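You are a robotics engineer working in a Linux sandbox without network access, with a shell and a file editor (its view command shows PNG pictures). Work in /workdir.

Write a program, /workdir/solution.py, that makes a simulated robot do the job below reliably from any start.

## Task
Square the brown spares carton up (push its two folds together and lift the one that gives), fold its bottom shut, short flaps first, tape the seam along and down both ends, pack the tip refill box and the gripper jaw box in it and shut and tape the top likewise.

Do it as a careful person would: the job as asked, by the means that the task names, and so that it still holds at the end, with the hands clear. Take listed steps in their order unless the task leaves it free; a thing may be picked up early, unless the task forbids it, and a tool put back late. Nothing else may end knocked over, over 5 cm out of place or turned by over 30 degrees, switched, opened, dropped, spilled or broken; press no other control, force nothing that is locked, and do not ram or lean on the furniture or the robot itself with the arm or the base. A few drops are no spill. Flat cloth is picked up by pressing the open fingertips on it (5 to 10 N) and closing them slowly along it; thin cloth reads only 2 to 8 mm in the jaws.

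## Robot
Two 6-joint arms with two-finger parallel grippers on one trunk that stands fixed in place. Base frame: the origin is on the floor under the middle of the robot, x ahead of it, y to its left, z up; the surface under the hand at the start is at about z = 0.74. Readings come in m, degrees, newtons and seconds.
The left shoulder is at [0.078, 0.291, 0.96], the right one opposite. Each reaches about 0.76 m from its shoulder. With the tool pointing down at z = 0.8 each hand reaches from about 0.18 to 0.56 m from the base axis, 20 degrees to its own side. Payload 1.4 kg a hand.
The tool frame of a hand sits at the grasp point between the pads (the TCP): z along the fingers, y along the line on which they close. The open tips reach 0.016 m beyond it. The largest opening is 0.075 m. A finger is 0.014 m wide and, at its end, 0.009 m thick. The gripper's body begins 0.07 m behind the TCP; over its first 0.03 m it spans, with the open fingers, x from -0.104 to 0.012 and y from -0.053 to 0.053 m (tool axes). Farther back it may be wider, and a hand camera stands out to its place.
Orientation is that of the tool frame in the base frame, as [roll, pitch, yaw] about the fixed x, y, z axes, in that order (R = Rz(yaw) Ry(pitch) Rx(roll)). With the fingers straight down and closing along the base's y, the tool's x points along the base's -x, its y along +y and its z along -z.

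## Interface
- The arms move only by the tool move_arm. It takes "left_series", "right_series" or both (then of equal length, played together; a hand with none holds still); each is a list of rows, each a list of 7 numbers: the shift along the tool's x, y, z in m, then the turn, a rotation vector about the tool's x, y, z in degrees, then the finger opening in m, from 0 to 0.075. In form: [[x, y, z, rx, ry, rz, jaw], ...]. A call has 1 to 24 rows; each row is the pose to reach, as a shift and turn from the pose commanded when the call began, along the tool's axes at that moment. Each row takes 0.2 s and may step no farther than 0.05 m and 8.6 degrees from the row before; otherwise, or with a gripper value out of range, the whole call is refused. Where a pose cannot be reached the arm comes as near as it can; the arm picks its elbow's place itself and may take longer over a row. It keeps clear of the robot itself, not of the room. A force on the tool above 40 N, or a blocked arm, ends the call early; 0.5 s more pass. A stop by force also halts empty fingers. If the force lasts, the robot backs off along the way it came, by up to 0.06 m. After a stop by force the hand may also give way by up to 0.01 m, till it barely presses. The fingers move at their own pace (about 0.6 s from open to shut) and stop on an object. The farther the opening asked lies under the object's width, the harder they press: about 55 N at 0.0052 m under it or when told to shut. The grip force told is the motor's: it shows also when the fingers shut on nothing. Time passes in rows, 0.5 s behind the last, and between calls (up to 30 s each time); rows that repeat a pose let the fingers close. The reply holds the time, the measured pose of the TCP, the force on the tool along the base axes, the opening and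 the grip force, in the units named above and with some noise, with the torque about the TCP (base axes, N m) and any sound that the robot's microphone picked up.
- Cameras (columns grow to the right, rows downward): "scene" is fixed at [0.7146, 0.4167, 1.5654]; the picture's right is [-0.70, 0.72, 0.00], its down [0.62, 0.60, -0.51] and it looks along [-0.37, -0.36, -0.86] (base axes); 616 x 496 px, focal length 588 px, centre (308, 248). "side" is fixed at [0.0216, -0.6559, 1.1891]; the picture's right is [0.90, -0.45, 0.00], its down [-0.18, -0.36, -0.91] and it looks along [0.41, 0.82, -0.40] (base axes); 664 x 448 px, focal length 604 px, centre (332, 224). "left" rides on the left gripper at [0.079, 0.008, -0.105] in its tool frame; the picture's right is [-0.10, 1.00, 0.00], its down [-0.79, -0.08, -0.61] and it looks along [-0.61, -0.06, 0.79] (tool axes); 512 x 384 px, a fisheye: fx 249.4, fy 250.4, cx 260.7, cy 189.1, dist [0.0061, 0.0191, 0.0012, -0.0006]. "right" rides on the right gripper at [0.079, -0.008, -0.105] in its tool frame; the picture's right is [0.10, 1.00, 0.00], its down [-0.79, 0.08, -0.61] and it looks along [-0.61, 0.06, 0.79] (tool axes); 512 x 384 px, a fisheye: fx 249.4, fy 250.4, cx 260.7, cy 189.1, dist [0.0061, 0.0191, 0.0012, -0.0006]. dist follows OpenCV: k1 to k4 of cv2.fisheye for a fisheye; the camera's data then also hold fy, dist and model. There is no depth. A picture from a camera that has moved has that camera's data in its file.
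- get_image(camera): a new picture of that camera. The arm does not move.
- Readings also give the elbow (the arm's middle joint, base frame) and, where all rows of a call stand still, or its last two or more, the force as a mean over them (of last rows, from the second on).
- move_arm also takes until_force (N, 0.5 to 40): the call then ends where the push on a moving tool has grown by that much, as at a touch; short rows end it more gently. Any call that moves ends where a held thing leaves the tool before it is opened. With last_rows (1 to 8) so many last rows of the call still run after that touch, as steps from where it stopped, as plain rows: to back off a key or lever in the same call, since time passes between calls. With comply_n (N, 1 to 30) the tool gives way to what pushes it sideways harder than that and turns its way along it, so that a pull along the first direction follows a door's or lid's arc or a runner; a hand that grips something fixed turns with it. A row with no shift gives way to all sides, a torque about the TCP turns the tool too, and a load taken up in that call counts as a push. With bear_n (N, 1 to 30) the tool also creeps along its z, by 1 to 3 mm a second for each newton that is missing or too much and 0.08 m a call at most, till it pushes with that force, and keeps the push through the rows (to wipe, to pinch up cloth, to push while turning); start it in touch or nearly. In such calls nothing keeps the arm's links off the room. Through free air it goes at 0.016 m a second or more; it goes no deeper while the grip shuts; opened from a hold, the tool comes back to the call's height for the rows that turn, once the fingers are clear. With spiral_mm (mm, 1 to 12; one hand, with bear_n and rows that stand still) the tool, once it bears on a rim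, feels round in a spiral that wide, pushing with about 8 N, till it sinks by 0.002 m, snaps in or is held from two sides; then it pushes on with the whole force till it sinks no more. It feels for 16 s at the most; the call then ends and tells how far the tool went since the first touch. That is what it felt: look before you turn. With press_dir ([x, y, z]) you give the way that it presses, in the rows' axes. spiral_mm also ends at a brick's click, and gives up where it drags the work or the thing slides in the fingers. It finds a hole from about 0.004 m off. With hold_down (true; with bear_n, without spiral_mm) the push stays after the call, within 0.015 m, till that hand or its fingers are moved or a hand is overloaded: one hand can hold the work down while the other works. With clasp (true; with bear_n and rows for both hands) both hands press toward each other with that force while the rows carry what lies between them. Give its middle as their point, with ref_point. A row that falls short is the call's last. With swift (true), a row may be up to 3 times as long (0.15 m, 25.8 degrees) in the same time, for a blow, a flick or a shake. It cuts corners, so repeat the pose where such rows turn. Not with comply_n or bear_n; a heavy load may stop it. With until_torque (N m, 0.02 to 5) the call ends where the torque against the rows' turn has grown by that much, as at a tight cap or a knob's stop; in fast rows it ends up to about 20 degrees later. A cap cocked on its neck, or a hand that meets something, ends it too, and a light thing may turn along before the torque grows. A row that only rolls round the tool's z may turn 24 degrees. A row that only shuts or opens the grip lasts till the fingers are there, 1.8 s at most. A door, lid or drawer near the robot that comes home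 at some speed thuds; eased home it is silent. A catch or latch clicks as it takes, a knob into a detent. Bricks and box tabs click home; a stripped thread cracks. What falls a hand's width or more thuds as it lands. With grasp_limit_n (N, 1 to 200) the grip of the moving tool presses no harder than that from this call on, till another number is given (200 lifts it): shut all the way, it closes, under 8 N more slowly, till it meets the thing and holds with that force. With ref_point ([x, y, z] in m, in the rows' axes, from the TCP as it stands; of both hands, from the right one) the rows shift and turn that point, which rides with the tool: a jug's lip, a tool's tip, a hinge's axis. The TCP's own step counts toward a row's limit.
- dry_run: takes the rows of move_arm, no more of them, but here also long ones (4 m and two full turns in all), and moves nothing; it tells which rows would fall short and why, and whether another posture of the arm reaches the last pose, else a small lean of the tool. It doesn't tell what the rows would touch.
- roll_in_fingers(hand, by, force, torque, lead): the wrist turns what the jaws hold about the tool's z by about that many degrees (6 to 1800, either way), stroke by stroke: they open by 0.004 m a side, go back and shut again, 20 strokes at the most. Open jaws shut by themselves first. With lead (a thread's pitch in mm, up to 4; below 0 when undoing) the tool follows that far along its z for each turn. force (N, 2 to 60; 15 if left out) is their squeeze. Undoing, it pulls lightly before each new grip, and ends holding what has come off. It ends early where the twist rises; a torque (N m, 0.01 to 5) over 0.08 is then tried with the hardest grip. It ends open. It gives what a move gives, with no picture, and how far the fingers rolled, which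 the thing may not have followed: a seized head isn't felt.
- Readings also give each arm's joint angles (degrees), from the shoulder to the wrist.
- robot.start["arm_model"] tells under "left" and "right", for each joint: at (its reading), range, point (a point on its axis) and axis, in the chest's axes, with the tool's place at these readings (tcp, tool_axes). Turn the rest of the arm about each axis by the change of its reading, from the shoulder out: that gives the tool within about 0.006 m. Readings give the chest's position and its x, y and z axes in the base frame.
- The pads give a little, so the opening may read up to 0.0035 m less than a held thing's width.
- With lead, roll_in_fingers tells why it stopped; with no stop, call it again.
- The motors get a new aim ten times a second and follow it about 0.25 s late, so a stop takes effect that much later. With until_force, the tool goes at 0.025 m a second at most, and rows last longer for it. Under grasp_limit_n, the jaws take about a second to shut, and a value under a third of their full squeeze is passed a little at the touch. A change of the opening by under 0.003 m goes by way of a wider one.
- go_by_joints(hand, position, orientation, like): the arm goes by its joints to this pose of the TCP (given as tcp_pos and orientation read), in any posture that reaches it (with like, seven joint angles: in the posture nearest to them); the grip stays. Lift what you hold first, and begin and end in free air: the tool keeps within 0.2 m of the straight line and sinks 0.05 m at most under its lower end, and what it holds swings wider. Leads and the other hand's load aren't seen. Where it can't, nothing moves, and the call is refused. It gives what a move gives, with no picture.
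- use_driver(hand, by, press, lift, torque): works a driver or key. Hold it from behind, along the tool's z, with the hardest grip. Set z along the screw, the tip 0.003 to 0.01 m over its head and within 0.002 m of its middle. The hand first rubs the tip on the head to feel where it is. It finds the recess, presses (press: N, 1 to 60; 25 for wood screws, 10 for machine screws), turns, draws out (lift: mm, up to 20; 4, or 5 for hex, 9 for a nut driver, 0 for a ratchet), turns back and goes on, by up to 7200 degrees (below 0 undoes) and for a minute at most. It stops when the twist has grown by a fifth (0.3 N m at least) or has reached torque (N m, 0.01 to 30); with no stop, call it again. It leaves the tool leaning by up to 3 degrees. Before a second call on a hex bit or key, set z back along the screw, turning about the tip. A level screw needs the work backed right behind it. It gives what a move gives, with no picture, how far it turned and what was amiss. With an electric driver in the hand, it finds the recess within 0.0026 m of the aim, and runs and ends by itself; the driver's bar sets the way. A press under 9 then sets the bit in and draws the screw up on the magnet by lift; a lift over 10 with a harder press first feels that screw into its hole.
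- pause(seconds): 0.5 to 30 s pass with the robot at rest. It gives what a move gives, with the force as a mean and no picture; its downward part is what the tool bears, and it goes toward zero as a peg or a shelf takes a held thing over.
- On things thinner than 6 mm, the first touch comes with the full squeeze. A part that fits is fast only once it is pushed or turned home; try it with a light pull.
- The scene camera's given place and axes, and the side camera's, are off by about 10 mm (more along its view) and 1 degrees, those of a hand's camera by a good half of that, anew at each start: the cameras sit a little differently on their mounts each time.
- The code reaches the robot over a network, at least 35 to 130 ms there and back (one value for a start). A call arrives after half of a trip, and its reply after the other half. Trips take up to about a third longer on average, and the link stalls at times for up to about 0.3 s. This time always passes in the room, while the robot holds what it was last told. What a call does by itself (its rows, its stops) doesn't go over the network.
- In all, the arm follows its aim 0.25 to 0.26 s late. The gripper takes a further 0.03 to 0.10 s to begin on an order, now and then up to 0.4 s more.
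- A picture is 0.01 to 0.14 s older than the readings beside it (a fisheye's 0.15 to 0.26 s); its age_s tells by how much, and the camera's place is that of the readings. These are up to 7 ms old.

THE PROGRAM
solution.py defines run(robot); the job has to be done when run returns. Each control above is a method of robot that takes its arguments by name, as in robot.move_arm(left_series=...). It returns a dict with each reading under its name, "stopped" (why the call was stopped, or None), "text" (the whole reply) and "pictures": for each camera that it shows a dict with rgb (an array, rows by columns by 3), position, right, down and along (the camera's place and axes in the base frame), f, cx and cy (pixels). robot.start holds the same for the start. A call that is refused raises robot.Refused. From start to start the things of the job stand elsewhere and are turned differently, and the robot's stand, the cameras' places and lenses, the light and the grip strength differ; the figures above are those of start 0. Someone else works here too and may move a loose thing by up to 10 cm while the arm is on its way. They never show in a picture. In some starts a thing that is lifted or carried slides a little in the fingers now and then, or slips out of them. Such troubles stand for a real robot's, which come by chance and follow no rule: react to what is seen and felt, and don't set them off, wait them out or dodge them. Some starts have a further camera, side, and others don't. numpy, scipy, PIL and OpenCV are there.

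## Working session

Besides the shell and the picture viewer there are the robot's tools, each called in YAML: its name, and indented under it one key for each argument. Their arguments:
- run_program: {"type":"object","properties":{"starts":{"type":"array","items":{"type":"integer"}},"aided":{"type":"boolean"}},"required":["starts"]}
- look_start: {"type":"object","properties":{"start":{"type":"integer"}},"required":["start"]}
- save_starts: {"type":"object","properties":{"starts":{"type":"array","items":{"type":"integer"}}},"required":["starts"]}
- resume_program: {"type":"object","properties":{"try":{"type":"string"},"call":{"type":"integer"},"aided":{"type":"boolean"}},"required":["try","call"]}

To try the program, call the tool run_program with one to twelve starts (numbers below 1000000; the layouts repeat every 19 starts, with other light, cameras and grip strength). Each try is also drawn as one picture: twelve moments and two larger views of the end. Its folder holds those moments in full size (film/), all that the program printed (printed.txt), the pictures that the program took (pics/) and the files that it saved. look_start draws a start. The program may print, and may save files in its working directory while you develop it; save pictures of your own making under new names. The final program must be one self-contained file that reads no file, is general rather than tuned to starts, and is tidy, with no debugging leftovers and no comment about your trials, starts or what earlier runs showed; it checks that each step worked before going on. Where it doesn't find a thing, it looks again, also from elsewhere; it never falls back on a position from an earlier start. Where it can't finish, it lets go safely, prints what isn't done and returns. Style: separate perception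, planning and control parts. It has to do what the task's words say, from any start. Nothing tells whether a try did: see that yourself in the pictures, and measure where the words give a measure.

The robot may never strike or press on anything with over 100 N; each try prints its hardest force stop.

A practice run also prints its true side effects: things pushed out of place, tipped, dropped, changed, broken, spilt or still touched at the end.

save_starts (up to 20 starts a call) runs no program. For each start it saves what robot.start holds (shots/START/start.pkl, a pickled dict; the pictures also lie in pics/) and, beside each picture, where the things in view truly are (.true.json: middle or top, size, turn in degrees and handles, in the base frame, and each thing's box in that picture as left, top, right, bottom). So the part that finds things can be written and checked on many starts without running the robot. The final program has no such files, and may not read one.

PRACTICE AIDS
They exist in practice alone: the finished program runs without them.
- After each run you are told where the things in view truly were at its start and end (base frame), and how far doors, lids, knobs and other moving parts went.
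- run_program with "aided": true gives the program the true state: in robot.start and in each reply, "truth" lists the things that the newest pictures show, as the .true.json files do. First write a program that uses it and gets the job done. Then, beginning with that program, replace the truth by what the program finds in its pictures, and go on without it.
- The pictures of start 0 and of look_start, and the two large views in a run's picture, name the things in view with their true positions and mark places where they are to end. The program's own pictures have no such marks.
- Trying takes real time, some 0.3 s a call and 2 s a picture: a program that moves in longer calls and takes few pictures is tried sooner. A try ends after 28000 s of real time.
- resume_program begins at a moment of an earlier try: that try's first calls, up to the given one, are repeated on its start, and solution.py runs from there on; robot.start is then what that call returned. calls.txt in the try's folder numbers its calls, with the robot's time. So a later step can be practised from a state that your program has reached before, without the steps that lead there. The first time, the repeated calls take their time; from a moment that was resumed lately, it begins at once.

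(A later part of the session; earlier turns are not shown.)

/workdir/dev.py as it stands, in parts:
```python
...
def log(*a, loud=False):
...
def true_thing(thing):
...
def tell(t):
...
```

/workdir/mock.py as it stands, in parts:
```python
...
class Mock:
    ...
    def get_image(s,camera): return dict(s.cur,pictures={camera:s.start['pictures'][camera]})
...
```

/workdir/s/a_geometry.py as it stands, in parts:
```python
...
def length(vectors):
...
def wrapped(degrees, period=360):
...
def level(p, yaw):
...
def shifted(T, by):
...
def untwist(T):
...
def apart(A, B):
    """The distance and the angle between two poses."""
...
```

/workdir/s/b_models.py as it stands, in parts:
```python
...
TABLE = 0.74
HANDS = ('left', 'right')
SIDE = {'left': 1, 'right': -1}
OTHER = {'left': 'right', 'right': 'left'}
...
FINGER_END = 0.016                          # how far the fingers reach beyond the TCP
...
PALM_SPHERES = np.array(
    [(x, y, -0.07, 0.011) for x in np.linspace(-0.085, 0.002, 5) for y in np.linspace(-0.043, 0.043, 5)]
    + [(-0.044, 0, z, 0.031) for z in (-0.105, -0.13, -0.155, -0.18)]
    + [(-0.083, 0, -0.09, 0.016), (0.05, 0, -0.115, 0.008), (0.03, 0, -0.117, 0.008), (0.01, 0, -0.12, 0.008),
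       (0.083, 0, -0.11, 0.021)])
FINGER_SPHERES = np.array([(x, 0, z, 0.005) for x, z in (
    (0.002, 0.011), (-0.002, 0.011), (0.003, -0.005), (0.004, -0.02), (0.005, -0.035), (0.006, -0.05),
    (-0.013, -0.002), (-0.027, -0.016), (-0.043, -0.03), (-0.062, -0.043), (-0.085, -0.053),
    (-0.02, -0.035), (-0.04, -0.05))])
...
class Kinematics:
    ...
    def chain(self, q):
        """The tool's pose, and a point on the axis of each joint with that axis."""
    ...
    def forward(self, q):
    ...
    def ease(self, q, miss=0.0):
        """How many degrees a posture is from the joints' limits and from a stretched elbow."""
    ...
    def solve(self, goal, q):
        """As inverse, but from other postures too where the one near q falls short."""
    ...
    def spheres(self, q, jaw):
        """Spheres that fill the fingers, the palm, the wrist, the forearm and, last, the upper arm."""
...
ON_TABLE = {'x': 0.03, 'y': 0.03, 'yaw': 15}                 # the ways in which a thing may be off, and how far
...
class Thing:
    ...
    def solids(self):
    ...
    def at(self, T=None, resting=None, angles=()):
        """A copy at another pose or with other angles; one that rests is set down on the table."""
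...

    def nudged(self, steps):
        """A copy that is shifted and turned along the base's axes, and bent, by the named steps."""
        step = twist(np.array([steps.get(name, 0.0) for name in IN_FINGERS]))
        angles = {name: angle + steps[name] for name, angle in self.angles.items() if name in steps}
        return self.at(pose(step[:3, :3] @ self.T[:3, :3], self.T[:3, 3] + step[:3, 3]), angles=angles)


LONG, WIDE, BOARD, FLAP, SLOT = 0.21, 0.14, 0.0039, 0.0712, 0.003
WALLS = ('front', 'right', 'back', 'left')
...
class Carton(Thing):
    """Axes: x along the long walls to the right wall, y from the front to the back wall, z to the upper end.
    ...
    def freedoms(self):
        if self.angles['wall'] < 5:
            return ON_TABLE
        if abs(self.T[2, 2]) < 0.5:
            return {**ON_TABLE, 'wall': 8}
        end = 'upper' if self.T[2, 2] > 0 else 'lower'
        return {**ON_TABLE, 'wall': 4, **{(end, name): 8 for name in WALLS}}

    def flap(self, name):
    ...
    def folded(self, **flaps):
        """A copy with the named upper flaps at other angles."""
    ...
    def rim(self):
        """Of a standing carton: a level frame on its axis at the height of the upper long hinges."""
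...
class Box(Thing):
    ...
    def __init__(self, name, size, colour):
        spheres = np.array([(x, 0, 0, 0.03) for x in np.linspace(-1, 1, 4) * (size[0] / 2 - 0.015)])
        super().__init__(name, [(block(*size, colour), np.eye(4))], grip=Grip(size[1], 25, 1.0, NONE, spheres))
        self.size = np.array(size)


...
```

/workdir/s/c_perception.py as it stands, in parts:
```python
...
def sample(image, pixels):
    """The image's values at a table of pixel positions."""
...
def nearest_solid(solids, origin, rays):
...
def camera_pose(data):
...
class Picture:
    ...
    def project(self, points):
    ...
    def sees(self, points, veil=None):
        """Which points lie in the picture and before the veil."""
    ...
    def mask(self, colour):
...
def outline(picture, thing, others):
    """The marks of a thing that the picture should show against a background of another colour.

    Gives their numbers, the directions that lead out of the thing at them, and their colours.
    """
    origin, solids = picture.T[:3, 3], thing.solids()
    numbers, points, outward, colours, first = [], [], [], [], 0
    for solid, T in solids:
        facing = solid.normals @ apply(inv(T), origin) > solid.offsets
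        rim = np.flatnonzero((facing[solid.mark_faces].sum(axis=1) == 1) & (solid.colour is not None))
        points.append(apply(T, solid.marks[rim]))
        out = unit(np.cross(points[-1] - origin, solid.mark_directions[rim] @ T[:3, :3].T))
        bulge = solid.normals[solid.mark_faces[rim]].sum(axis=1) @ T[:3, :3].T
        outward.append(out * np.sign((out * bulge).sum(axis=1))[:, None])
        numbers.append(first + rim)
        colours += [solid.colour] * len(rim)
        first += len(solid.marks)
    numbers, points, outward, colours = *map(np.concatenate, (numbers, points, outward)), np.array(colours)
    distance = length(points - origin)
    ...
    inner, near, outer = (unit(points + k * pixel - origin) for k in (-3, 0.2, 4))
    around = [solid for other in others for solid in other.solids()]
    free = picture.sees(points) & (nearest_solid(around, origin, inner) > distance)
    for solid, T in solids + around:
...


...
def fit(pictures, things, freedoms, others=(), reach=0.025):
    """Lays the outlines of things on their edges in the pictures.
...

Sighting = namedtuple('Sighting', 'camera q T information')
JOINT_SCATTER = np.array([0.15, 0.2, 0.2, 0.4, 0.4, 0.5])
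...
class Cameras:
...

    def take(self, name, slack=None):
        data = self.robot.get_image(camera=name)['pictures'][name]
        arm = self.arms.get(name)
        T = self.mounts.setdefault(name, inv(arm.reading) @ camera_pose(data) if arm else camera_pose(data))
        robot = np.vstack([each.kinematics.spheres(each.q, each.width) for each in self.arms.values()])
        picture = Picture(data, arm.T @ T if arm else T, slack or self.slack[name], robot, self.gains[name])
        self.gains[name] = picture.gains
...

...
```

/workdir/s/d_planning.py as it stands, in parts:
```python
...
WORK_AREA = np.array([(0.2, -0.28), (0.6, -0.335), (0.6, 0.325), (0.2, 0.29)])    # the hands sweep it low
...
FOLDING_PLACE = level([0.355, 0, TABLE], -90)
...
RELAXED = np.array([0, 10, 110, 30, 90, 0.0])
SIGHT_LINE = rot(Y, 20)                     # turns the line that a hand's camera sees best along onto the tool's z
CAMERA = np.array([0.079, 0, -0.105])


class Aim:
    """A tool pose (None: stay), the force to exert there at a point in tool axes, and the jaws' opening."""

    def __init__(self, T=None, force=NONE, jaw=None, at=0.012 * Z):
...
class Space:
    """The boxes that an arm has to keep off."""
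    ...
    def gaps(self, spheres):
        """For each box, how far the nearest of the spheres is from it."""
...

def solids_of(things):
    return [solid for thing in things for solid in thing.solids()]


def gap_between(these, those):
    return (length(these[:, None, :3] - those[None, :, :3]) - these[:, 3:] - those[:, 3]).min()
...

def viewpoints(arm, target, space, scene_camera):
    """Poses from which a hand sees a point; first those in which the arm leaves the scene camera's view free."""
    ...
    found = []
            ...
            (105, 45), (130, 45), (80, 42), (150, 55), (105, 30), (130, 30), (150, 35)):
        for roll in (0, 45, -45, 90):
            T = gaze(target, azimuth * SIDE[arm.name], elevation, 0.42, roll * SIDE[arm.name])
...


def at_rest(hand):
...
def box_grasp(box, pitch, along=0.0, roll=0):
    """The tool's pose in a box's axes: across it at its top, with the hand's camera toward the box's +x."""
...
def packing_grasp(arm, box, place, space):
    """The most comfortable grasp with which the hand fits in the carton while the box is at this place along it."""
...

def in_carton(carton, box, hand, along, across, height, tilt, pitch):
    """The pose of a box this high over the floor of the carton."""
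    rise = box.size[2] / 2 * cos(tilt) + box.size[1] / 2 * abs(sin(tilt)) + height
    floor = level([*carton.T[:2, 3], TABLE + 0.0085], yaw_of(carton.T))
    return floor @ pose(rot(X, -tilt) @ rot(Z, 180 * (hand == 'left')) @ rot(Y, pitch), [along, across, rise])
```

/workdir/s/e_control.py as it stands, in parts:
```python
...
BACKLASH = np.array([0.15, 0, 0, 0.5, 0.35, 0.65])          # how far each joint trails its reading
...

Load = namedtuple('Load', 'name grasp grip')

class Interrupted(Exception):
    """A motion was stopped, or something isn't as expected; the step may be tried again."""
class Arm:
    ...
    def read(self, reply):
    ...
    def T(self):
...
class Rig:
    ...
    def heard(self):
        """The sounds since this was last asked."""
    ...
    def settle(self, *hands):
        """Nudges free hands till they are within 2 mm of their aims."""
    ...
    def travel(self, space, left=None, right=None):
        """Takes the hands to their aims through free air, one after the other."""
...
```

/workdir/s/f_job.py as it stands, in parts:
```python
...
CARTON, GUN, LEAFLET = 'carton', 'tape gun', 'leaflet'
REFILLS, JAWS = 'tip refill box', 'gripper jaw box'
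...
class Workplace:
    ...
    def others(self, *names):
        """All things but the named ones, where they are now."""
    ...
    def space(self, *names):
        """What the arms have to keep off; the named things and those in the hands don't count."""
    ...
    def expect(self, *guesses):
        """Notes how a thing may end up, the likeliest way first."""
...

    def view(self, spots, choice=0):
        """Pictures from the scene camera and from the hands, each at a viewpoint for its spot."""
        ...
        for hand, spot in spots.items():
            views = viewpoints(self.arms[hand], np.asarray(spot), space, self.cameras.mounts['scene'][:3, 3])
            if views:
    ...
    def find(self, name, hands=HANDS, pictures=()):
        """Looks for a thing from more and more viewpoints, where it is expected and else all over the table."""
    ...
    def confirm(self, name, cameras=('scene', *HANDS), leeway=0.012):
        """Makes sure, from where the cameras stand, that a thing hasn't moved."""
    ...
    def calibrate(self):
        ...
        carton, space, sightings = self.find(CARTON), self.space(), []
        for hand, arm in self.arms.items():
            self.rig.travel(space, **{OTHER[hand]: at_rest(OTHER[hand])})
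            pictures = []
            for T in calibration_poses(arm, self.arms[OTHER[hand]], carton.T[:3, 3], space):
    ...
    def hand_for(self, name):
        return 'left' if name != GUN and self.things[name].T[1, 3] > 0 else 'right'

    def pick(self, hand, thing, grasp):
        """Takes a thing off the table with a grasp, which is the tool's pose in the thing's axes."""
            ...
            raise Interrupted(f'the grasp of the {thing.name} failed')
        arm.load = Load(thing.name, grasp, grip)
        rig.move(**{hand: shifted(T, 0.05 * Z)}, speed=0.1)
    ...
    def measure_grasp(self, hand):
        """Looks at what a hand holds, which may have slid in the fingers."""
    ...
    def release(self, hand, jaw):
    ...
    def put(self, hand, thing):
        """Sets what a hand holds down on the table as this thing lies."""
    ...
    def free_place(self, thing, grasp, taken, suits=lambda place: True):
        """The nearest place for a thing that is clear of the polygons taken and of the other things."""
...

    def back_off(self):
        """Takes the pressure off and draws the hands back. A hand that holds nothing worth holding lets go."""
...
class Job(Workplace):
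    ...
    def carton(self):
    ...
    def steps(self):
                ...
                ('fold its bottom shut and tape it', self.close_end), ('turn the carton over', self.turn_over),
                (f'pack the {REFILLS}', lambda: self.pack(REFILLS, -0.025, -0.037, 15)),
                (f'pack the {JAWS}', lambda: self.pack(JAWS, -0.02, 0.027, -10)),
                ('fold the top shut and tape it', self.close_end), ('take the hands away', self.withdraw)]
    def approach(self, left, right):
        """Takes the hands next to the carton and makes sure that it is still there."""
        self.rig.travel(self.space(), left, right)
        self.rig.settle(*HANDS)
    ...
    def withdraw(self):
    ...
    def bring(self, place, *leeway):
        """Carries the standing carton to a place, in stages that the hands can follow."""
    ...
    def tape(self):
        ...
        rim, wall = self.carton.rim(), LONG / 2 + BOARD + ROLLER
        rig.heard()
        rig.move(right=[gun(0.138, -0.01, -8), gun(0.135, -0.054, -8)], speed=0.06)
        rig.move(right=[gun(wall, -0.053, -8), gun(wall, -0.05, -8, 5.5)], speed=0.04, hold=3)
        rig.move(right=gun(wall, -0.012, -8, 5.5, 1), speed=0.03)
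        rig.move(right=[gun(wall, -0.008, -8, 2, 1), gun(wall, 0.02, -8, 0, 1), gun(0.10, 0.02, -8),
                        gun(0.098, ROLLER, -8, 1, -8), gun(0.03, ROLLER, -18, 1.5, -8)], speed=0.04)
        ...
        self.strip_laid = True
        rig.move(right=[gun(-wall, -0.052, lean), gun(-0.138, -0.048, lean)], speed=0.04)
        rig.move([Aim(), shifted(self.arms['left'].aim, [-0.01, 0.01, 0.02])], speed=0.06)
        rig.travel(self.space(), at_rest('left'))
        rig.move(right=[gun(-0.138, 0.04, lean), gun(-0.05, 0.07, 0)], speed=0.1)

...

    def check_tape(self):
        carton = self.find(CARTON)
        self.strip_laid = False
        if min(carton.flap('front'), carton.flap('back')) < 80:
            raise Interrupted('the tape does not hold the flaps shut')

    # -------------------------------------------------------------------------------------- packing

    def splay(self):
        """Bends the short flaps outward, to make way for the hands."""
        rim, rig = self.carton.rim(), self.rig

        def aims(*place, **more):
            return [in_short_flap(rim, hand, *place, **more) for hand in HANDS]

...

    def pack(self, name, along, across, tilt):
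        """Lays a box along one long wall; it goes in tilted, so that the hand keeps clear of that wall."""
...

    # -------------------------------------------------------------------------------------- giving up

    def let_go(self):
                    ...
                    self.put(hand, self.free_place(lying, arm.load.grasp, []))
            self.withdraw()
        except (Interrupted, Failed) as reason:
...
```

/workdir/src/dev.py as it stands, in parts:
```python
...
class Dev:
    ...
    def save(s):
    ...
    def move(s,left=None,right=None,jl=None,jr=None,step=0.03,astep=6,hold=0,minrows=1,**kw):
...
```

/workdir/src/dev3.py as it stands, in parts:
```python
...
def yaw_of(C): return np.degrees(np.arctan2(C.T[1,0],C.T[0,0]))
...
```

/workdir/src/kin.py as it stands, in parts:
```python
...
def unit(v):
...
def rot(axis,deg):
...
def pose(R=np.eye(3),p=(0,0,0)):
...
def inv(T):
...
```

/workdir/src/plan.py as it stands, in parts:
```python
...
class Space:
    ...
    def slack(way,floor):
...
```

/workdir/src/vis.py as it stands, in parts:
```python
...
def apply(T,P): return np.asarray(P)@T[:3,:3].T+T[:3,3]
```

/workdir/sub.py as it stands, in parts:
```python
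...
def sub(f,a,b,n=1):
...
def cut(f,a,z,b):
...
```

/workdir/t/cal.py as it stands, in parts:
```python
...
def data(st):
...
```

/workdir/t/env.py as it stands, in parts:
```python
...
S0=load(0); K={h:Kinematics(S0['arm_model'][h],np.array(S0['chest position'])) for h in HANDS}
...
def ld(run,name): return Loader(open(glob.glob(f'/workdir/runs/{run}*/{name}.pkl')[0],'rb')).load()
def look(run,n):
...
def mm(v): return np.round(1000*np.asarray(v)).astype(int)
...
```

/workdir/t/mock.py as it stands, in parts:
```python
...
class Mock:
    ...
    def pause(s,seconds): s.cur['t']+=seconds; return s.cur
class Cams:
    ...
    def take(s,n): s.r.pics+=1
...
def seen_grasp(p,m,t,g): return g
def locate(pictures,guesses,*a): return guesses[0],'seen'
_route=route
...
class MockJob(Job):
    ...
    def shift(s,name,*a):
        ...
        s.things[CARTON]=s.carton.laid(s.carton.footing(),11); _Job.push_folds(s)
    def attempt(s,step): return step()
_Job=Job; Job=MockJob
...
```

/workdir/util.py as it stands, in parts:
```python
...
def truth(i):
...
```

View /workdir/tmp/a.png

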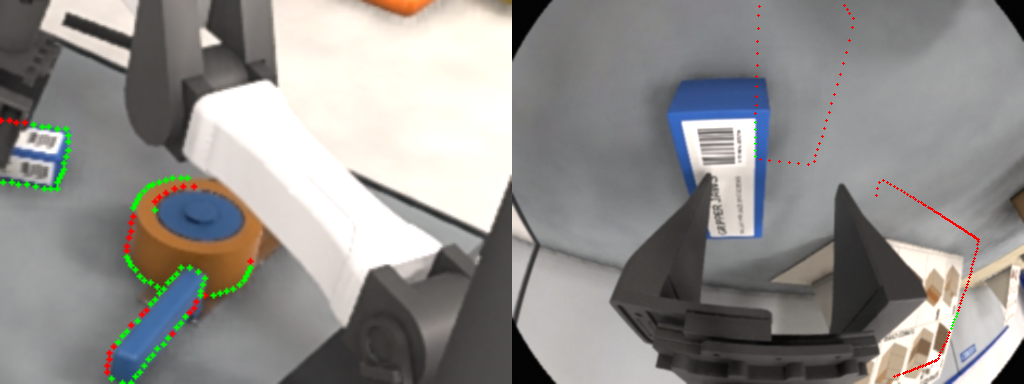

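```bash
cd /workdir; export OMP_NUM_THREADS=1; cat > t/a.py <<'E'
exec(open('/workdir/t/env.py').read())
job=ld('059','state0660')[2]; M=ld('059','moves')
mount0=inv(pose(Rotation.from_euler('xyz',S0['right_orientation'],degrees=True).as_matrix(),S0['right_tcp_pos']))@camera_pose(S0['pictures']['right'])
arm=job.arms['right']
for n,call in((26,661),(24,642),(22,634),(25,658)):
    D=look('059',n); p=D['P'][1]; m=[m for m in M if m['n']==call][0]
    q_read=m['q']-arm.offsets+BACKLASH*m['ways']; T=arm.kinematics.forward(q_read)@mount0
    print(n,p.data.get('age_s'),untwist(inv(T)@camera_pose(p.data))*[1e3,1e3,1e3,1,1,1],m['rows'],m['q'])
E
python3 t/a.py; sed -n '/^65[89]\|^66/p' runs/059_start2/calls.txt | head -0; tail -12 runs/059_start2/calls.txt; grep "^\[66[01]" runs/059_start2/log.txt
```

```text
26 0.23 [-6.  12.1 -0.8 -1.1 -1.5 -2.2] 10 [-24.   71.   23.6  70.3  75.3 -46.9]
24 0.209 [-1.   0.8  1.6 -0.5 -0.   0. ] 10 [-31.8  63.3  45.3  46.8  57.3 -49.4]
22 0.212 [-1.2  1.2  0.4 -0.  -0.1  0. ] 12 [-22.4  57.9  50.7  63.8  82.8 -53.3]
25 0.232 [ 2.6  0.4 -0.8  0.4  0.2  1.1] 4 [-30.2  46.1  73.9  34.6  57.6 -49.1]
652 1106.7 s move_arm
653 1107.6 s move_arm
654 1108.5 s move_arm
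655 1109.7 s move_arm
656 1110.7 s move_arm
657 1112.5 s move_arm
658 1114.0 s move_arm
659 1114.1 s get_image
660 1114.4 s get_image
661 1118.2 s move_arm
662 1118.3 s get_image
663 1118.7 s get_image
[660] L25 find:62<put:167 gripper jaw box seen 90/90 s2.8 0s [ 557 -515  758] y-155 err [ 6 -4  0] 0.3
[661]   pick:131<pack:610 r e[ 3 -4  9] w75 F[-2  1  1] 
```

```bash
cd /workdir; export OMP_NUM_THREADS=1; cat > t/a.py <<'E'
exec(open('/workdir/t/env.py').read())
job=ld('059','state0632')[2]; M=ld('059','moves'); arm=job.arms['left']; C=job.carton
names=[f'{w}{e}' for w in WALLS for e in('','U','L')]
sp=Space(C.solids())
for n in(622,623,625):
  m=[m for m in M if m['n']==n][0]
  for q in(m['q'],m['aim']):
    S=arm.kinematics.spheres(q,0.051 if n<625 else 0.058); G=np.array([sp.gaps(s[None])[:12] for s in S])
    print(n,mm(arm.kinematics.forward(q)[:3,3]),[(names[j],int(1000*G[:,j].min()),int(G[:,j].argmin())) for j in range(12) if G[:,j].min()<0.02 and 'L' not in names[j]])
print(len(FINGER_SPHERES),len(PALM_SPHERES)); print(PALM_SPHERES[25:])
E
python3 t/a.py; sed -n '/^def pack/,/^def short/p' src/dev3.py; grep -n "pack(\|splay(" exp2[89].py; grep -il "leant" runs/04[45]*/printed.txt
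```

```text
622 [352   5 907] [('frontU', 15, 14)]
622 [353   5 913] [('frontU', 17, 14)]
623 [341  -2 803] [('front', 6, 14), ('frontU', 6, 26), ('rightU', 4, 61), ('left', 13, 10), ('leftU', 11, 30)]
623 [335   5 798] [('front', 0, 14), ('frontU', 1, 26), ('rightU', -3, 61), ('left', 12, 30), ('leftU', 12, 30)]
625 [342  -3 802] [('front', 3, 14), ('frontU', 6, 26), ('rightU', 4, 61), ('left', 11, 10), ('leftU', 10, 30)]
625 [335   5 798] [('front', -2, 14), ('frontU', 1, 26), ('rightU', -3, 61), ('left', 12, 30), ('leftU', 12, 30)]
13 34
[[-0.   0.  -0.1  0. ]
 [-0.   0.  -0.1  0. ]
 [-0.   0.  -0.2  0. ]
 [-0.   0.  -0.2  0. ]
 [-0.1  0.  -0.1  0. ]
 [ 0.1  0.  -0.1  0. ]
 [ 0.   0.  -0.1  0. ]
 [ 0.   0.  -0.1  0. ]
 [ 0.1  0.  -0.1  0. ]]
def pack(d,C,h,name,size,du,dv,tilt):
    a=d.arm[h]; s=1 if h=='left' else -1; t=tr(d.last).get(name) or tr(d.robot.start)[name]; S=stand(C); S[2,3]=TABLE+0.0085
    B=at(t['centre'],t['yaw']); opts=[]
    for flip in(0,180):
        for pitch in(0,10,20):
            off=(0.003-0.0017*pitch)+s*du
            g=pose(rot(Y,pitch)@np.diag([1.,-1,-1]),[off,0,size[2]/2-0.002]); F=B@pose(rot(Z,flip)); q,m=a.kin.solve(shift(F@g,0.06*Z),a.q); opts.append((min(m,q[2]-35,25)-pitch*0.3,pitch,F,g))
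    m,pitch,F,g=max(opts,key=lambda o:o[0]); print(h,m,pitch)
    travel(d,obst(d),**{h:W(shift(F@g,0.05*Z),jaw=0.075)}); d.settle(h); d.go(**{h:F@g},speed=0.06); d.settle(h); d.go(**{h:W(jaw=0.0)},rows=5); d.show(h)
    d.go(**{h:shift(F@g,0.08*Z)}); d.pause(1); d.show(h); a.load=(1.0,np.zeros(3))
    a.held=np.array([(*apply(inv(g),[x,0,0]),0.03) for x in np.linspace(-0.05,0.05,4)])
    def put(v,dz,tl):
        R=rot(X,-tl); E=S@pose(R@rot(Z,180*(s>0)),[du,v,size[2]/2*np.cos(np.radians(tl))+size[1]/2*abs(np.sin(np.radians(tl)))+dz]); return E@g
    travel(d,obst(d)[:-2],**{h:put(0.3*dv,0.19,0)}); d.settle(h); see(d,'over','side'); d.pic(h)
    d.go(**{h:put(0.4*dv,0.12,tilt*0.3)},speed=0.06); d.settle(h); d.go(**{h:put(0.75*dv,0.05,tilt)},speed=0.05); d.show(h); see(d,'in',None)
    d.go(**{h:put(dv,0.002,tilt)},speed=0.04); d.show(h); see(d,'down',h); a.load=(0,np.zeros(3)); a.held=None
    d.go(**{h:W(jaw=size[1]+0.006)},rows=4); d.go(**{h:[put(0.75*dv,0.03,tilt),put(0.2*dv,0.10,0),put(0,0.17,0)]},speed=0.06); d.pic(h)
    travel(d,obst(d),**{h:slant([0.3,0.3*s,1.0],Y*s,10)}); C=see(d,'packed'); t=tr(d.last).get(name)
    if t: print(apply(inv(stand(C)),t['centre']),t['yaw']-yaw_of(C),t['tilt'])
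    return C
def short_flaps(d,C,limits=(165,165),start=0):
exp28.py:4:    C=splay(d,C); d.pause(5); see(d,'5s',None)
exp29.py:4:    C=pack(d,C,'right','gripper jaw box',(0.125,0.05,0.036),-0.015,0.038,-15)
exp29.py:5:    C=pack(d,C,'left','tip refill box',(0.135,0.052,0.042),-0.025,-0.026,10)
```

```bash
cd /workdir; export OMP_NUM_THREADS=1; cat >> t/a.py <<'E'
m=[m for m in M if m['n']==623][0]; S=arm.kinematics.spheres(m['q'],0.051); print(len(S)); print(mm(S[[14,26,30,59,60,61,62,63,64,65]]).tolist()); print(m['q']); T,P,A=arm.kinematics.chain(m['q']); print(mm(T[:3,3]),T[:3,:3].round(2).tolist(),mm(P).tolist())
print([(mm(T[:3,3]).tolist()) for s,T in C.solids()])
E
python3 t/a.py | tail -5
```

```text
79
[[309, -4, 800, 5], [318, -88, 881, 11], [401, -86, 860, 11], [366, 81, 910, 21], [409, -75, 957, 32], [429, -96, 952, 32], [362, -24, 969, 22], [384, -62, 1037, 34], [398, -49, 1037, 34], [387, -51, 1001, 33]]
[ 47.   57.3  61.5  71.   79.7 -42.7]
[341  -2 803] [[-0.02, 0.97, -0.25], [1.0, 0.02, 0.0], [0.01, -0.25, -0.97]] [[60, 300, 919], [74, 285, 960], [225, 123, 1103], [391, -55, 1037], [409, -75, 957], [374, -46, 930]]
[[295, -5, 795], [297, -5, 881], [328, -4, 761], [439, 5, 795], [437, 5, 881], [401, 4, 748], [364, 107, 795], [363, 120, 874], [367, 70, 748], [369, -107, 795], [370, -120, 874], [367, -69, 748]]
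```

```bash
cd /workdir; export OMP_NUM_THREADS=1; cat > t/a.py <<'E'
exec(open('/workdir/t/env.py').read())
C=Carton().at(level([0.355,0,0.8],-90),angles={'wall':90,**{('lower',w):90 for w in WALLS}}).folded(left=-22,right=-22)
names=[f'{w}{e}' for w in ('F','B','L','R') for e in('','u','l')]; sp=Space(C.solids())
def test(hand,box,along,across,tilt,pitch,extra=0,jaw=None,h=0.002):
    g=box_grasp(box,pitch,0.003-0.0017*pitch+SIDE[hand]*along+extra); T=in_carton(C,box,hand,along,across,h,tilt,0)@g
    q,miss=K[hand].solve(T,RELAXED); S=K[hand].spheres(q,box.size[1]+0.006 if jaw is None else jaw); G=np.array([sp.gaps(s[None])[:12] for s in S[:-6]])
    return ' '.join(f'{names[j]}{1000*G[:,j].min():.0f}' for j in range(12) if G[:,j].min()<0.011 and 'l' not in names[j])+f' e{K[hand].ease(q,miss):.0f}'
Yb=Box(REFILLS,(0.135,0.052,0.042),'yellow'); Bb=Box(JAWS,(0.125,0.05,0.036),'blue')
for hand,box,along in(('left',Yb,-0.025),('right',Bb,-0.02)):
  for across,tilt in((-0.015,3),(-0.02,6),(-0.026,8),(-0.026,11),(0.02,-6),(0.026,-8),(0.026,-11)):
    print(hand,across,tilt,' | '.join(test(hand,box,along,across,tilt,p) for p in(0,10,20)))
E
python3 t/a.py
```

```text
left -0.015 3 Fu6 e34 | Fu6 e44 | F10 Fu5 Lu7 e55
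left -0.02 6 Fu6 e30 | Fu5 e41 | Fu5 Lu8 e51
left -0.026 8 F6 Fu3 e29 | F6 Fu3 e39 | F6 Fu2 Lu8 e50
left -0.026 11 F7 Fu8 Bu4 e25 | F7 Fu7 e35 | F7 Fu7 Lu8 e46
left 0.02 -6 Bu6 e40 | Bu5 e50 | Bu5 Lu8 e61
left 0.026 -8 B6 Bu3 e42 | B6 Bu3 e52 | B6 Bu2 Lu8 e63
left 0.026 -11 B7 Bu8 e45 | B7 Bu8 e56 | B7 Bu7 Lu8 e66
right -0.015 3 F10 Fu6 e35 | F9 Fu5 Ru10 e45 | F7 Fu5 R7 Ru5 e56
right -0.02 6 Fu5 e31 | F11 Fu5 Ru10 e42 | F8 Fu5 R8 Ru5 e53
right -0.026 8 F7 Fu2 e30 | F7 Fu2 Ru11 e40 | F7 Fu2 R8 Ru6 e51
right -0.026 11 F8 Fu7 Bu8 e26 | F8 Fu7 Ru11 e36 | F8 Fu6 R8 Ru6 e47
right 0.02 -6 Bu5 e41 | B11 Bu5 Ru10 e51 | B8 Bu5 R8 Ru5 e62
right 0.026 -8 B7 Bu2 e43 | B7 Bu2 Ru11 e53 | B7 Bu2 R8 Ru6 e64
right 0.026 -11 B8 Bu7 e46 | B8 Bu7 Ru11 e57 | B8 Bu6 R8 Ru6 e67
```

```bash
cd /workdir; export OMP_NUM_THREADS=1; cat > t/a.py <<'E'
exec(open('/workdir/t/env.py').read())
ims=[]
for n in(7,9,11):
  D=look('059',n); C=D['thing'].folded(front=90,back=90,left=94,right=94); rim=C.rim()
  r=fit(D['P'],[C],[ON_TABLE],D['others']); C=r.things[0]; rim=C.rim()
  for p,T in zip(D['P'],r.cameras):
    p.T=T
    s=np.arange(-0.19,0.19,0.001); a=np.arange(-0.07,0.07,0.001); S,A=np.meshgrid(s,a)
    P=np.stack([np.clip(S,-0.109,0.109),A,BOARD-np.maximum(abs(S)-0.109,0)],-1).reshape(-1,3); W=apply(rim,P)
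    vis=p.sees(W)&(nearest_solid(C.solids(),p.T[:3,3],unit(W-p.T[:3,3]))>length(W-p.T[:3,3])-0.006)
    px=p.project(W).reshape(*S.shape,2); im=sample(p.rgb,px)*1.3*(0.3+0.7*vis.reshape(S.shape))[...,None]; sat=sample(p.saturation,px)*200*vis.reshape(S.shape)
    ims.append(np.vstack([im,np.repeat(sat[...,None],3,2)]))
Image.fromarray(np.clip(np.vstack([np.hstack(ims[i:i+3]) for i in(0,3,6)]),0,255).astype(np.uint8)).save('/workdir/tmp/a.png')
E
python3 t/a.py
```

```text
(no output)
```

View /workdir/tmp/a.png

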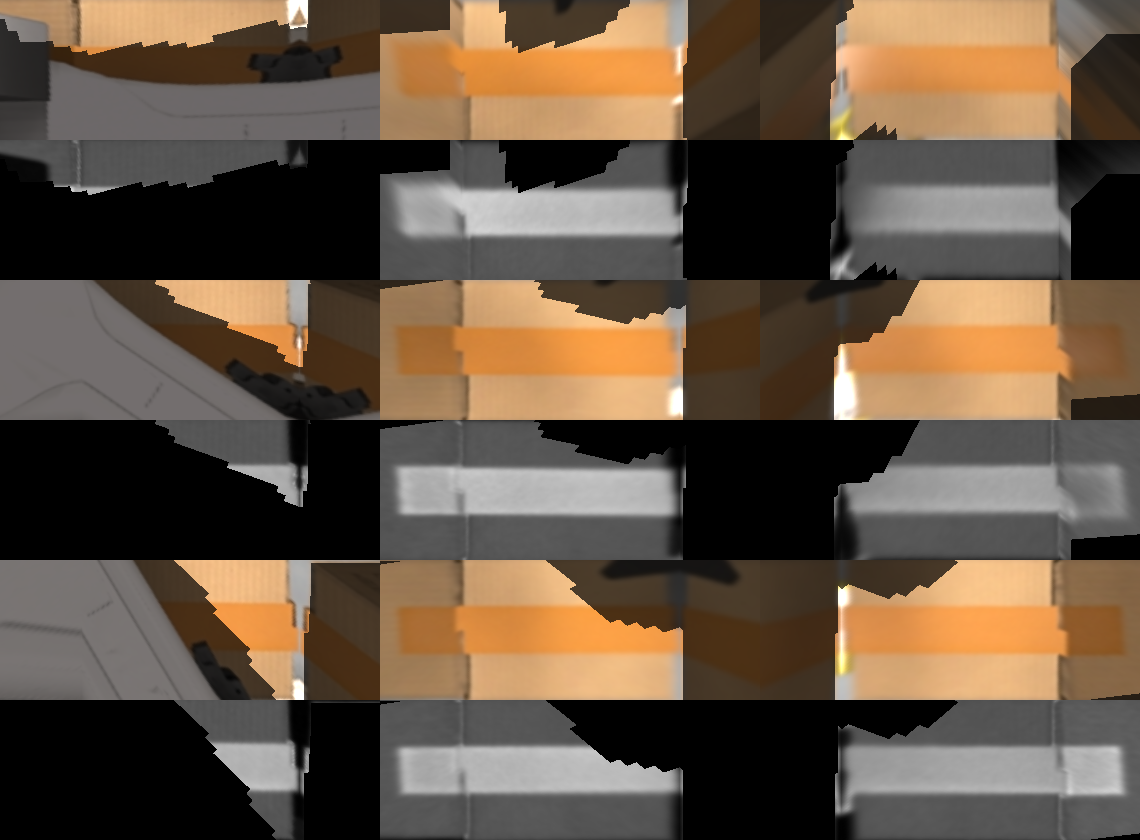

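```bash
cd /workdir; export OMP_NUM_THREADS=1; cat > tmp/e.py <<'E'
from sub import *
# models
sub('b',"**{(end, name): 8 for name in WALLS}}","**{(end, name): 8 for name in WALLS if self.angles[end, name] < 75}}")
sub('b',"""        self.size = np.array(size)
""","""        self.size, self.colour = np.array(size), colour
""")
# perception
sub('c',"Sighting = namedtuple(",'''def in_view(picture, points, solids):
    origin = picture.T[:3, 3]
    return picture.sees(points) & (nearest_solid(solids, origin, unit(points - origin)) > length(points - origin) - 0.003)


def taped_shares(pictures, carton, others):
    """How much tape shows on the left wall, the seam and the right wall; nan where no picture can tell.

    Tape is known by a colour that is fuller than that of the board on both sides of it.
    """
    rim, solids, shares = carton.rim(), solids_of([carton, *others]), []
    wall = np.c_[np.full(10, LONG / 2 + BOARD), np.zeros(10), np.linspace(-0.008, -0.03, 10)]
    for line, out in ((wall * [-1, 1, 1], -X), (np.linspace([-0.09, 0, BOARD], [0.09, 0, BOARD], 19), Z), (wall, X)):
        votes = np.full((1 + len(pictures), len(line)), -1)
        for vote, picture in zip(votes, pictures):
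            lanes = [apply(rim, line + across * Y) for across in (-0.007, 0.007, -0.05, 0.05)]
            seen = np.all([in_view(picture, lane, solids) for lane in lanes], axis=0)
            seen &= unit(picture.T[:3, 3] - lanes[0]) @ rim[:3, :3] @ out > 0.25
            fullness = sample(picture.saturation, np.array([picture.project(lane) for lane in lanes]))
            vote[seen] = (fullness[:2].min(axis=0) > 1.25 * fullness[2:].mean(axis=0))[seen]
        votes = votes.max(axis=0)
        shares.append(votes[votes >= 0].mean() if (votes >= 0).mean() > 0.5 else np.nan)
    return np.array(shares)


def shows_inside(picture, carton, box):
    """Whether the box's colour shows within the carton's walls."""
    points = np.array(list(product(np.arange(-0.1, 0.1, 0.002), np.arange(-0.066, 0.066, 0.002), [-0.055])))
    pixels = picture.project(points := apply(carton.rim(), points))
    return (sample(picture.mask(box.colour), pixels[None])[0] * in_view(picture, points, carton.solids())).mean() > 0.01


Sighting = namedtuple(''')
sub('d','''def solids_of(things):
    return [solid for thing in things for solid in thing.solids()]


''','')
sub('b',"LONG, WIDE, BOARD, FLAP, SLOT =",'''def solids_of(things):
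    return [solid for thing in things for solid in thing.solids()]


LONG, WIDE, BOARD, FLAP, SLOT =''')
sub('c',"    around = [solid for other in others for solid in other.solids()]\n    free","    around = solids_of(others)\n    free")
sub('c',"    around = [solid for other in others for solid in other.solids()]\n    for picture","    around = solids_of(others)\n    for picture")
cut('c',"    def take(self, name, slack=None):","        T = self.mounts.setdefault",'''    def take(self, name):
        """A picture; one from a hand is taken again as long as that hand sways."""
        arm = self.arms.get(name)
        for _ in range(5):
            before, reply = arm and arm.reading, self.robot.get_image(camera=name)
            for each in self.arms.values():
                each.read(reply)
            if not arm or np.less(apart(before, arm.reading), (0.002, 0.6)).all():
                break
        data = reply['pictures'][name]
''')
sub('c',"slack or self.slack[name]","self.slack[name]")
# planning
cut('d',"def viewpoints(","        for roll in (0, 45, -45, 90):",'''def viewpoints(arm, target, space, scene_camera, bearings=None):
    """Poses from which a hand sees a point; first those in which the arm leaves the scene camera's view free."""
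    marks = target + np.array(list(product((-0.1, 0, 0.1), (-0.13, 0, 0.13), (-0.03, 0.05))))
    found = []
    for azimuth, elevation in bearings or (OUTER_BEARINGS if target[1] * SIDE[arm.name] > 0.15 else INNER_BEARINGS):
''')
sub('d',"CAMERA = np.array([0.079, 0, -0.105])\n","""CAMERA = np.array([0.079, 0, -0.105])
# Where a hand's camera may stand as seen from what it looks at: the azimuth, toward the hand's side, and the elevation.
OUTER_BEARINGS = ((180, 62), (150, 55), (180, 50), (150, 42), (-150, 50), (125, 55))
INNER_BEARINGS = ((105, 45), (130, 45), (80, 42), (150, 55), (105, 30), (130, 30), (150, 35))
END_BEARINGS = ((90, 38), (80, 42), (100, 35), (70, 45), (110, 35), (90, 50))
""")
sub('d',"def in_carton(",'''def beside_box(carton, hand, across, height, tilt, push=0):
    """Shut fingers in the carton, with their tips this high over its floor."""
    floor = floor_of(carton)
    R = rot(X, -tilt) @ rot(Z, 180 * (hand == 'left')) @ np.diag([1, -1, -1])
    return Aim(floor @ pose(R, [0, across, height]) @ pose(p=-FINGER_END * Z), -push * floor[:3, 1], 0)


def floor_of(carton):
    return level([*carton.T[:2, 3], TABLE + 0.0085], yaw_of(carton.T))


def in_carton(''')
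sub('d',"""    floor = level([*carton.T[:2, 3], TABLE + 0.0085], yaw_of(carton.T))
    return floor @ pose(rot(X, -tilt) @ rot(Z, 180 * (hand == 'left')) @ rot(Y, pitch), [along, across, rise])""",
"""    return floor_of(carton) @ pose(rot(X, -tilt) @ rot(Z, 180 * (hand == 'left')) @ rot(Y, pitch), [along, across, rise])""")
sub('e',"'name grasp grip')","'name grasp grip origin')")
# job
sub('f',"def view(self, spots, choice=0):","def view(self, spots, choice=0, bearings=None):")
sub('f',"self.cameras.mounts['scene'][:3, 3])","self.cameras.mounts['scene'][:3, 3], bearings)")
sub('f',"""        return 'left' if name != GUN and self.things[name].T[1, 3] > 0 else 'right'""",
"""        holders = [hand for hand, arm in self.arms.items() if arm.load and arm.load.name == name]
        return holders[0] if holders else 'left' if name != GUN and self.things[name].T[1, 3] > 0 else 'right'""")
sub('f',"Load(thing.name, grasp, grip)","Load(thing.name, grasp, grip, self.things[thing.name])")
cut('f',"    def back_off(self):","    def attempt(",'''    def put_back(self, hand, taken=()):
        """Sets what a hand holds down near where it was taken."""
        load = self.arms[hand].load
        if load:
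            self.put(hand, self.free_place(load.origin, load.grasp, list(taken)))

    def back_off(self):
        """Takes the pressure off and draws the hands back from what they touch; notes what has slipped from them."""
        self.rig.pause(1)
        for hand, arm in self.arms.items():
            if arm.load and arm.width < arm.load.grip.width / 2:
                self.others()
                self.expect(*self.things[arm.load.name].fallen())
                arm.load = None
            if not arm.load and arm.jaw < arm.width - 0.002:
                self.release(hand, arm.width + 0.015)
        self.rig.move(Aim(), Aim(), speed=0.08)
        for hand, arm in self.arms.items():
            if self.space().gaps(arm.spheres(arm.q)).min() < 0.025:
                self.rig.move(**{hand: shifted(arm.aim, 0.03 * Z - 0.03 * arm.aim[:3, 2])}, speed=0.08)

''')
sub('b',"    def nudged(self, steps):",'''    def fallen(self):
        """The ways in which it may lie after a fall from where it is."""
        return [self.at(level(self.T[:3, 3], yaw_of(self.T)), resting=True)]

    def nudged(self, steps):''')
sub('b',"""        self.size, self.colour = np.array(size), colour
""","""        self.size, self.colour = np.array(size), colour

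    def fallen(self):
        flat, = super().fallen()
        return [flat, Box(self.name, self.size[[0, 2, 1]], self.colour).at(flat.T)]
""")
sub('f',"""        \"\"\"Takes the hands next to the carton and makes sure that it is still there.\"\"\"
""","""        \"\"\"Takes the hands, emptied, next to the carton and makes sure that it is still there.\"\"\"
        for hand, aim in zip(HANDS, (left, right)):
            if aim is not None:
                self.put_back(hand, [(WORK_AREA, 0)])
""")
sub('f',"""lambda: self.pack(REFILLS, -0.025, -0.037, 15)),
                (f'pack the {JAWS}', lambda: self.pack(JAWS, -0.02, 0.027, -10)),""","""lambda: self.pack(REFILLS, -0.025, -0.018, 6)),
                ('push it to one side', self.push_aside),
                (f'pack the {JAWS}', lambda: self.pack(JAWS, -0.02, 0.025, -11)),""")
cut('f',"        rig.heard()\n        rig.move(right=[gun(0.138","        rig.move(right=[gun(wall, -0.008",'''        for push in (5.5, 7, 8.5):
            rig.heard()
            rig.move(right=[gun(0.138, -0.01, -8), gun(0.135, -0.054, -8)], speed=0.06)
            rig.move(right=[gun(wall, -0.053, -8), gun(wall, -0.05, -8, push)], speed=0.04, hold=3)
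            rig.move(right=gun(wall, -0.012, -8, push, 1), speed=0.03)
            if 'rip' in rig.heard():
                break
''')
sub('f',"rig.move(right=[gun(-wall, -0.052, lean), gun(-0.138, -0.048, lean)], speed=0.04)","rig.move(right=[gun(-wall, -0.052, lean), gun(-0.136, -0.048, lean), gun(-0.138, -0.044, 47)], speed=0.06)")
sub('f',"rig.move(right=[gun(-0.138, 0.04, lean), gun(-0.05, 0.07, 0)], speed=0.1)","rig.move(right=[gun(-0.138, 0.04, 30), gun(-0.05, 0.07, 0)], speed=0.1)")
cut('f',"    def check_tape(self):","    # -------------------------------------------------------------------------------------- packing",'''    def check_tape(self):
        """Looks whether the flaps stay shut and tape lies along the seam and down both ends."""
        pictures, spot = [], self.carton.T[:3, 3]
        self.expect(self.carton.folded(front=90, back=90), self.carton.folded(front=51, back=51))
        for choice in range(3):
            pictures += self.view(dict.fromkeys(HANDS, spot), choice, END_BEARINGS)
            shares = taped_shares(pictures, self.find(CARTON, pictures=pictures), self.others(CARTON))
            if (shares > 0.75).all():
                break
        self.strip_laid = False
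        if min(self.carton.flap('front'), self.carton.flap('back')) < 80 or (shares <= 0.75).any():
            raise Interrupted('the tape did not take everywhere')

''')
cut('f',"    def pack(self, name,","    # -------------------------------------------------------------------------------------- giving up",'''    def open_wide(self):
        self.bring(FOLDING_PLACE)
        if max(map(self.carton.flap, HANDS)) > -12:
            self.splay()

    def take_box(self, name, along):
        """Takes a box as the carton needs it held; one that lies badly for that is first set elsewhere."""
        def grasp_of(box):
            return packing_grasp(self.arms[self.hand_for(name)], box, along, self.space(name))

        def suits(place):
            return all(grasp_of(place.nudged({axis: off}))[0] > 6 for axis, off in product('xy', (0.012, -0.012)))

        if grasp_of(self.things[name])[0] < 3:
            self.shift(name, [], suits)
        ease, box, grasp = grasp_of(self.things[name])
        if ease < 0:
            raise Interrupted(f'the {name} is out of reach')
        self.pick(self.hand_for(name), box, grasp)

    def pack(self, name, along, across, tilt):
        """Lays a box along one long wall; it goes in tilted, so that the hand keeps clear of that wall."""
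        if name in self.packed:
            return
        self.open_wide()
        hand, rig = self.hand_for(name), self.rig
        rig.travel(self.space(), **{OTHER[hand]: at_rest(OTHER[hand])})
        if not self.arms[hand].load:
            self.take_box(name, along)

        def inside(share, height, lean=0.0):
            pitch = np.interp(height, (0.12, 0.19), (0, 12))
            return in_carton(self.carton, self.things[name], hand, along, share * across, height, lean * tilt, pitch)

        rig.travel(self.space(), **{hand: inside(0.3, 0.2) @ self.arms[hand].load.grasp})
        grasp = self.measure_grasp(hand)
        self.confirm(CARTON, ('scene', hand))
        rig.move(**{hand: [inside(0.3, 0.19) @ grasp, inside(0.4, 0.12, 0.3) @ grasp]}, speed=0.06)
        rig.settle(hand)
        rig.move(**{hand: [inside(0.75, 0.05, 1) @ grasp, inside(1, 0.002, 1) @ grasp]}, speed=0.04)
        self.things[name] = box = self.things[name].at(inside(1, 0))
        self.release(hand, box.size[1] + 0.006)
        rig.move(**{hand: [inside(0.75, 0.03, 1) @ grasp, inside(0.2, 0.10) @ grasp, inside(0, 0.17) @ grasp]}, speed=0.06)
        if not shows_inside(self.cameras.take(hand), self.carton, box):
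            self.expect(*box.fallen())
            raise Interrupted(f'the {name} is not in the carton')
        self.packed.append(name)
        self.expect(self.carton)
        self.find(CARTON)

    def push_aside(self):
        """Slides the first box against the near wall, which leaves room for the second and the fingers."""
        self.open_wide()
        self.approach(beside_box(self.carton, 'left', 0.008, 0.19, 0), at_rest('right'))

        def tips(*place):
            return beside_box(self.carton, 'left', *place)

        self.rig.move([tips(0.015, 0.1, -6), tips(0.025, 0.055, -10)], speed=0.08)
        self.rig.settle('left')
        self.rig.move([tips(0.025, 0.016, -10), tips(0.01, 0.016, -3), tips(-0.008, 0.016, 0, 1.5)], speed=0.03)
        self.rig.move([tips(0.003, 0.02, 0), tips(0.003, 0.19, 0)], speed=0.08)
        self.expect(self.carton)
        self.find(CARTON)

''')
cut('f',"            for hand, arm in self.arms.items():\n                if arm.load:\n                    thing","            self.withdraw()","            for hand in HANDS:\n                self.put_back(hand)\n")
E
python3 - < tmp/e.py
cat >> dev.py <<'E'
_taped_shares = taped_shares
def taped_shares(pictures, carton, others):
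    r = _taped_shares(pictures, carton, others); log('tape', (100 * r).round(), loud=True); return r
_shows_inside = shows_inside
def shows_inside(picture, carton, box):
    r = _shows_inside(picture, carton, box); t = SPY.truth.get(box.name); c = true_thing(carton)
    log('inside', r, t and c and (mm(apply(inv(floor_of(c)), t['centre'])), round(wrapped(t['yaw'] - yaw_of(c.T), 180)))); return r
E
sed -i "s/^def locate(pictures/def taped_shares(*a): return np.ones(3)\ndef shows_inside(*a): return True\ndef locate(pictures/; s/if g<0.045: s.note(\"arms\"/if g<0.004: s.note(\"arms\"/" t/mock.py; python3 t/mock.py 2
cat > t/a.py <<'E'
exec(open('/workdir/t/env.py').read())
for n in(7,9,11):
  D=look('059',n); C=D['thing'].folded(front=90,back=90,left=94,right=94); print(taped_shares(D['P'],C,D['others']))
for r,n in(('058',14),('058',16)):
  D=look(r,n); C=D['thing'].folded(front=90,back=90,left=94,right=94); print(taped_shares(D['P'],C,D['others']))
D=look('059',21); print([(shows_inside(p,D['thing'],Box('a',(1,1,1),c))) for p in D['P'] for c in('yellow','blue')])
E
python3 t/a.py
```

```text
== 2  shift tip refill box 0,140,60;The carton is packed, shut and taped.
   calls 435 pics 159 t 903 cpu 63 gun 0,0,-15 place [0.42, -0.035]
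   tape:571<close_end:461 arms -6
   approach:253<push_aside:675 left aim unreachable -2
   approach:254<push_aside:675 left aim unreachable -2
[nan  1. nan]
[nan  1. nan]
[nan  1. nan]
[nan nan nan]
[nan  1. nan]
[np.False_, np.False_, np.True_, np.False_, np.True_, np.False_]
```

```bash
cd /workdir; export OMP_NUM_THREADS=1; python3 - <<'E'
from sub import *
sub('c',"length(points - origin) - 0.003)","length(points - origin) - 0.012)")
sub('f',"self.approach(beside_box(self.carton, 'left', 0.008, 0.19, 0), at_rest('right'))","self.approach(beside_box(self.carton, 'left', 0.008, 0.185, 0, pitch=10), at_rest('right'))")
sub('d',"def beside_box(carton, hand, across, height, tilt, push=0):","def beside_box(carton, hand, across, height, tilt, push=0, pitch=0):")
sub('d',"R = rot(X, -tilt) @ rot(Z, 180 * (hand == 'left')) @ np.diag","R = rot(X, -tilt) @ rot(Z, 180 * (hand == 'left')) @ rot(Y, pitch) @ np.diag")
sub('f',"""        def tips(*place):
            return beside_box(self.carton, 'left', *place)""","""        def tips(*place, **more):
            return beside_box(self.carton, 'left', *place, **more)""")
sub('f',"[tips(0.003, 0.02, 0), tips(0.003, 0.19, 0)]","[tips(0.003, 0.02, 0), tips(0.003, 0.12, 0), tips(0.003, 0.185, 0, pitch=10)]")
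E
cat >> t/a.py <<'E'
D=look('058',16); Image.fromarray(np.hstack([cv2.resize(np.clip(p.rgb*1.2,0,255).astype(np.uint8),(500,380)) for p in D['P']])).save('/workdir/tmp/a.png')
E
python3 t/a.py
```

```text
[ 1.  1. nan]
[1.  1.  0.1]
[1. 1. 1.]
[nan nan nan]
[ 0.  1. nan]
[np.False_, np.False_, np.True_, np.False_, np.True_, np.False_]
```

View /workdir/tmp/a.png

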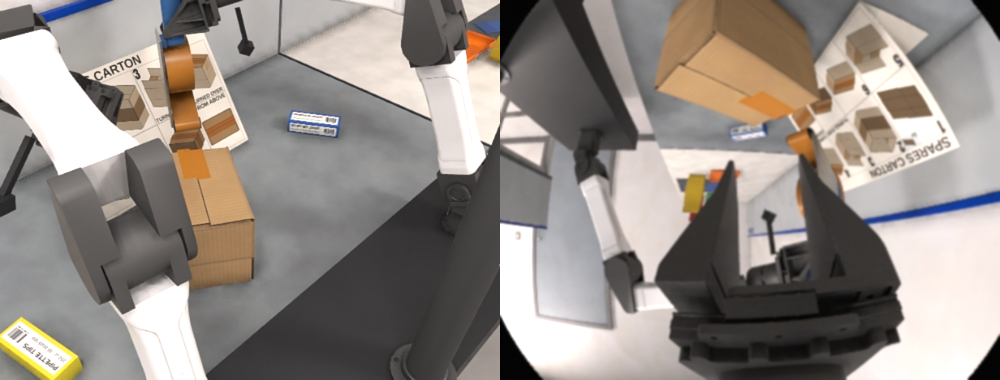

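```bash
cd /workdir; export OMP_NUM_THREADS=1; cat > t/a.py <<'E'
exec(open('/workdir/t/env.py').read())
np.set_printoptions(precision=2)
D=look('058',16); C=D['thing'].folded(front=90,back=90,left=94,right=94); rim=C.rim(); solids=solids_of([C,*D['others']])
line=np.linspace([-0.09, 0, BOARD], [0.09, 0, BOARD], 19)
for p in D['P']:
    lanes = [apply(rim, line + across * Y) for across in (-0.007, 0.007, -0.05, 0.05)]
    print(np.array([in_view(p,l,solids) for l in lanes]).astype(int)); print(sample(p.saturation, np.array([p.project(lane) for lane in lanes])))
    print(unit(p.T[:3, 3] - lanes[0]) @ Z)
E
python3 t/a.py
```

```text
[[0 0 0 0 0 0 0 0 0 1 1 1 1 1 1 1 1 1 1]
 [0 0 0 0 0 0 0 0 0 0 0 0 1 1 1 1 1 1 1]
 [1 1 1 1 1 1 1 1 1 1 1 1 1 1 1 1 1 1 1]
 [0 0 0 0 0 0 0 0 0 0 0 0 0 0 0 0 0 0 1]]
[[0.44 0.42 0.42 0.43 0.42 0.42 0.43 0.44 0.42 0.44 1.03 1.03 1.04 1.01 1.02 1.04 1.06 1.05 1.04]
 [0.42 0.42 0.41 0.42 0.42 0.41 0.41 0.42 0.42 0.41 0.6  1.02 1.03 1.06 1.07 1.09 1.09 1.11 1.12]
 [0.44 0.42 0.42 0.43 0.43 0.43 0.42 0.42 0.43 0.42 0.43 0.43 0.41 0.43 0.44 0.43 0.43 0.43 0.18]
 [0.05 0.05 0.06 0.05 0.05 0.06 0.05 0.05 0.05 0.05 0.05 0.05 0.05 0.05 0.05 0.06 0.06 0.05 0.04]]
[0.71 0.7  0.7  0.69 0.69 0.68 0.68 0.67 0.67 0.66 0.66 0.65 0.65 0.64 0.64 0.63 0.63 0.62 0.62]
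[[1 1 1 1 1 1 1 1 1 1 1 1 1 1 1 1 1 1 1]
 [1 1 1 1 1 1 1 1 1 1 1 1 1 1 1 1 1 1 1]
 [1 1 1 1 1 1 1 1 1 1 1 1 1 1 1 1 1 1 1]
 [1 1 1 1 1 1 1 1 1 1 1 1 1 1 1 1 1 1 1]]
[[0.42 0.42 0.42 0.42 0.42 0.42 0.42 0.42 0.42 0.42 0.49 0.5  0.5  0.5  0.51 0.53 0.52 0.42 0.22]
 [0.42 0.42 0.41 0.42 0.42 0.42 0.42 0.42 0.41 0.52 1.   0.95 0.93 0.9  0.89 0.89 0.86 0.83 0.53]
 [0.12 0.12 0.12 0.12 0.13 0.13 0.13 0.14 0.13 0.14 0.14 0.14 0.17 0.17 0.18 0.17 0.19 0.16 0.04]
 [0.41 0.42 0.43 0.43 0.43 0.43 0.43 0.43 0.42 0.43 0.43 0.43 0.42 0.42 0.42 0.42 0.43 0.42 0.43]]
[0.6  0.59 0.59 0.58 0.57 0.57 0.56 0.55 0.54 0.54 0.53 0.52 0.51 0.5  0.5  0.49 0.48 0.47 0.47]
```

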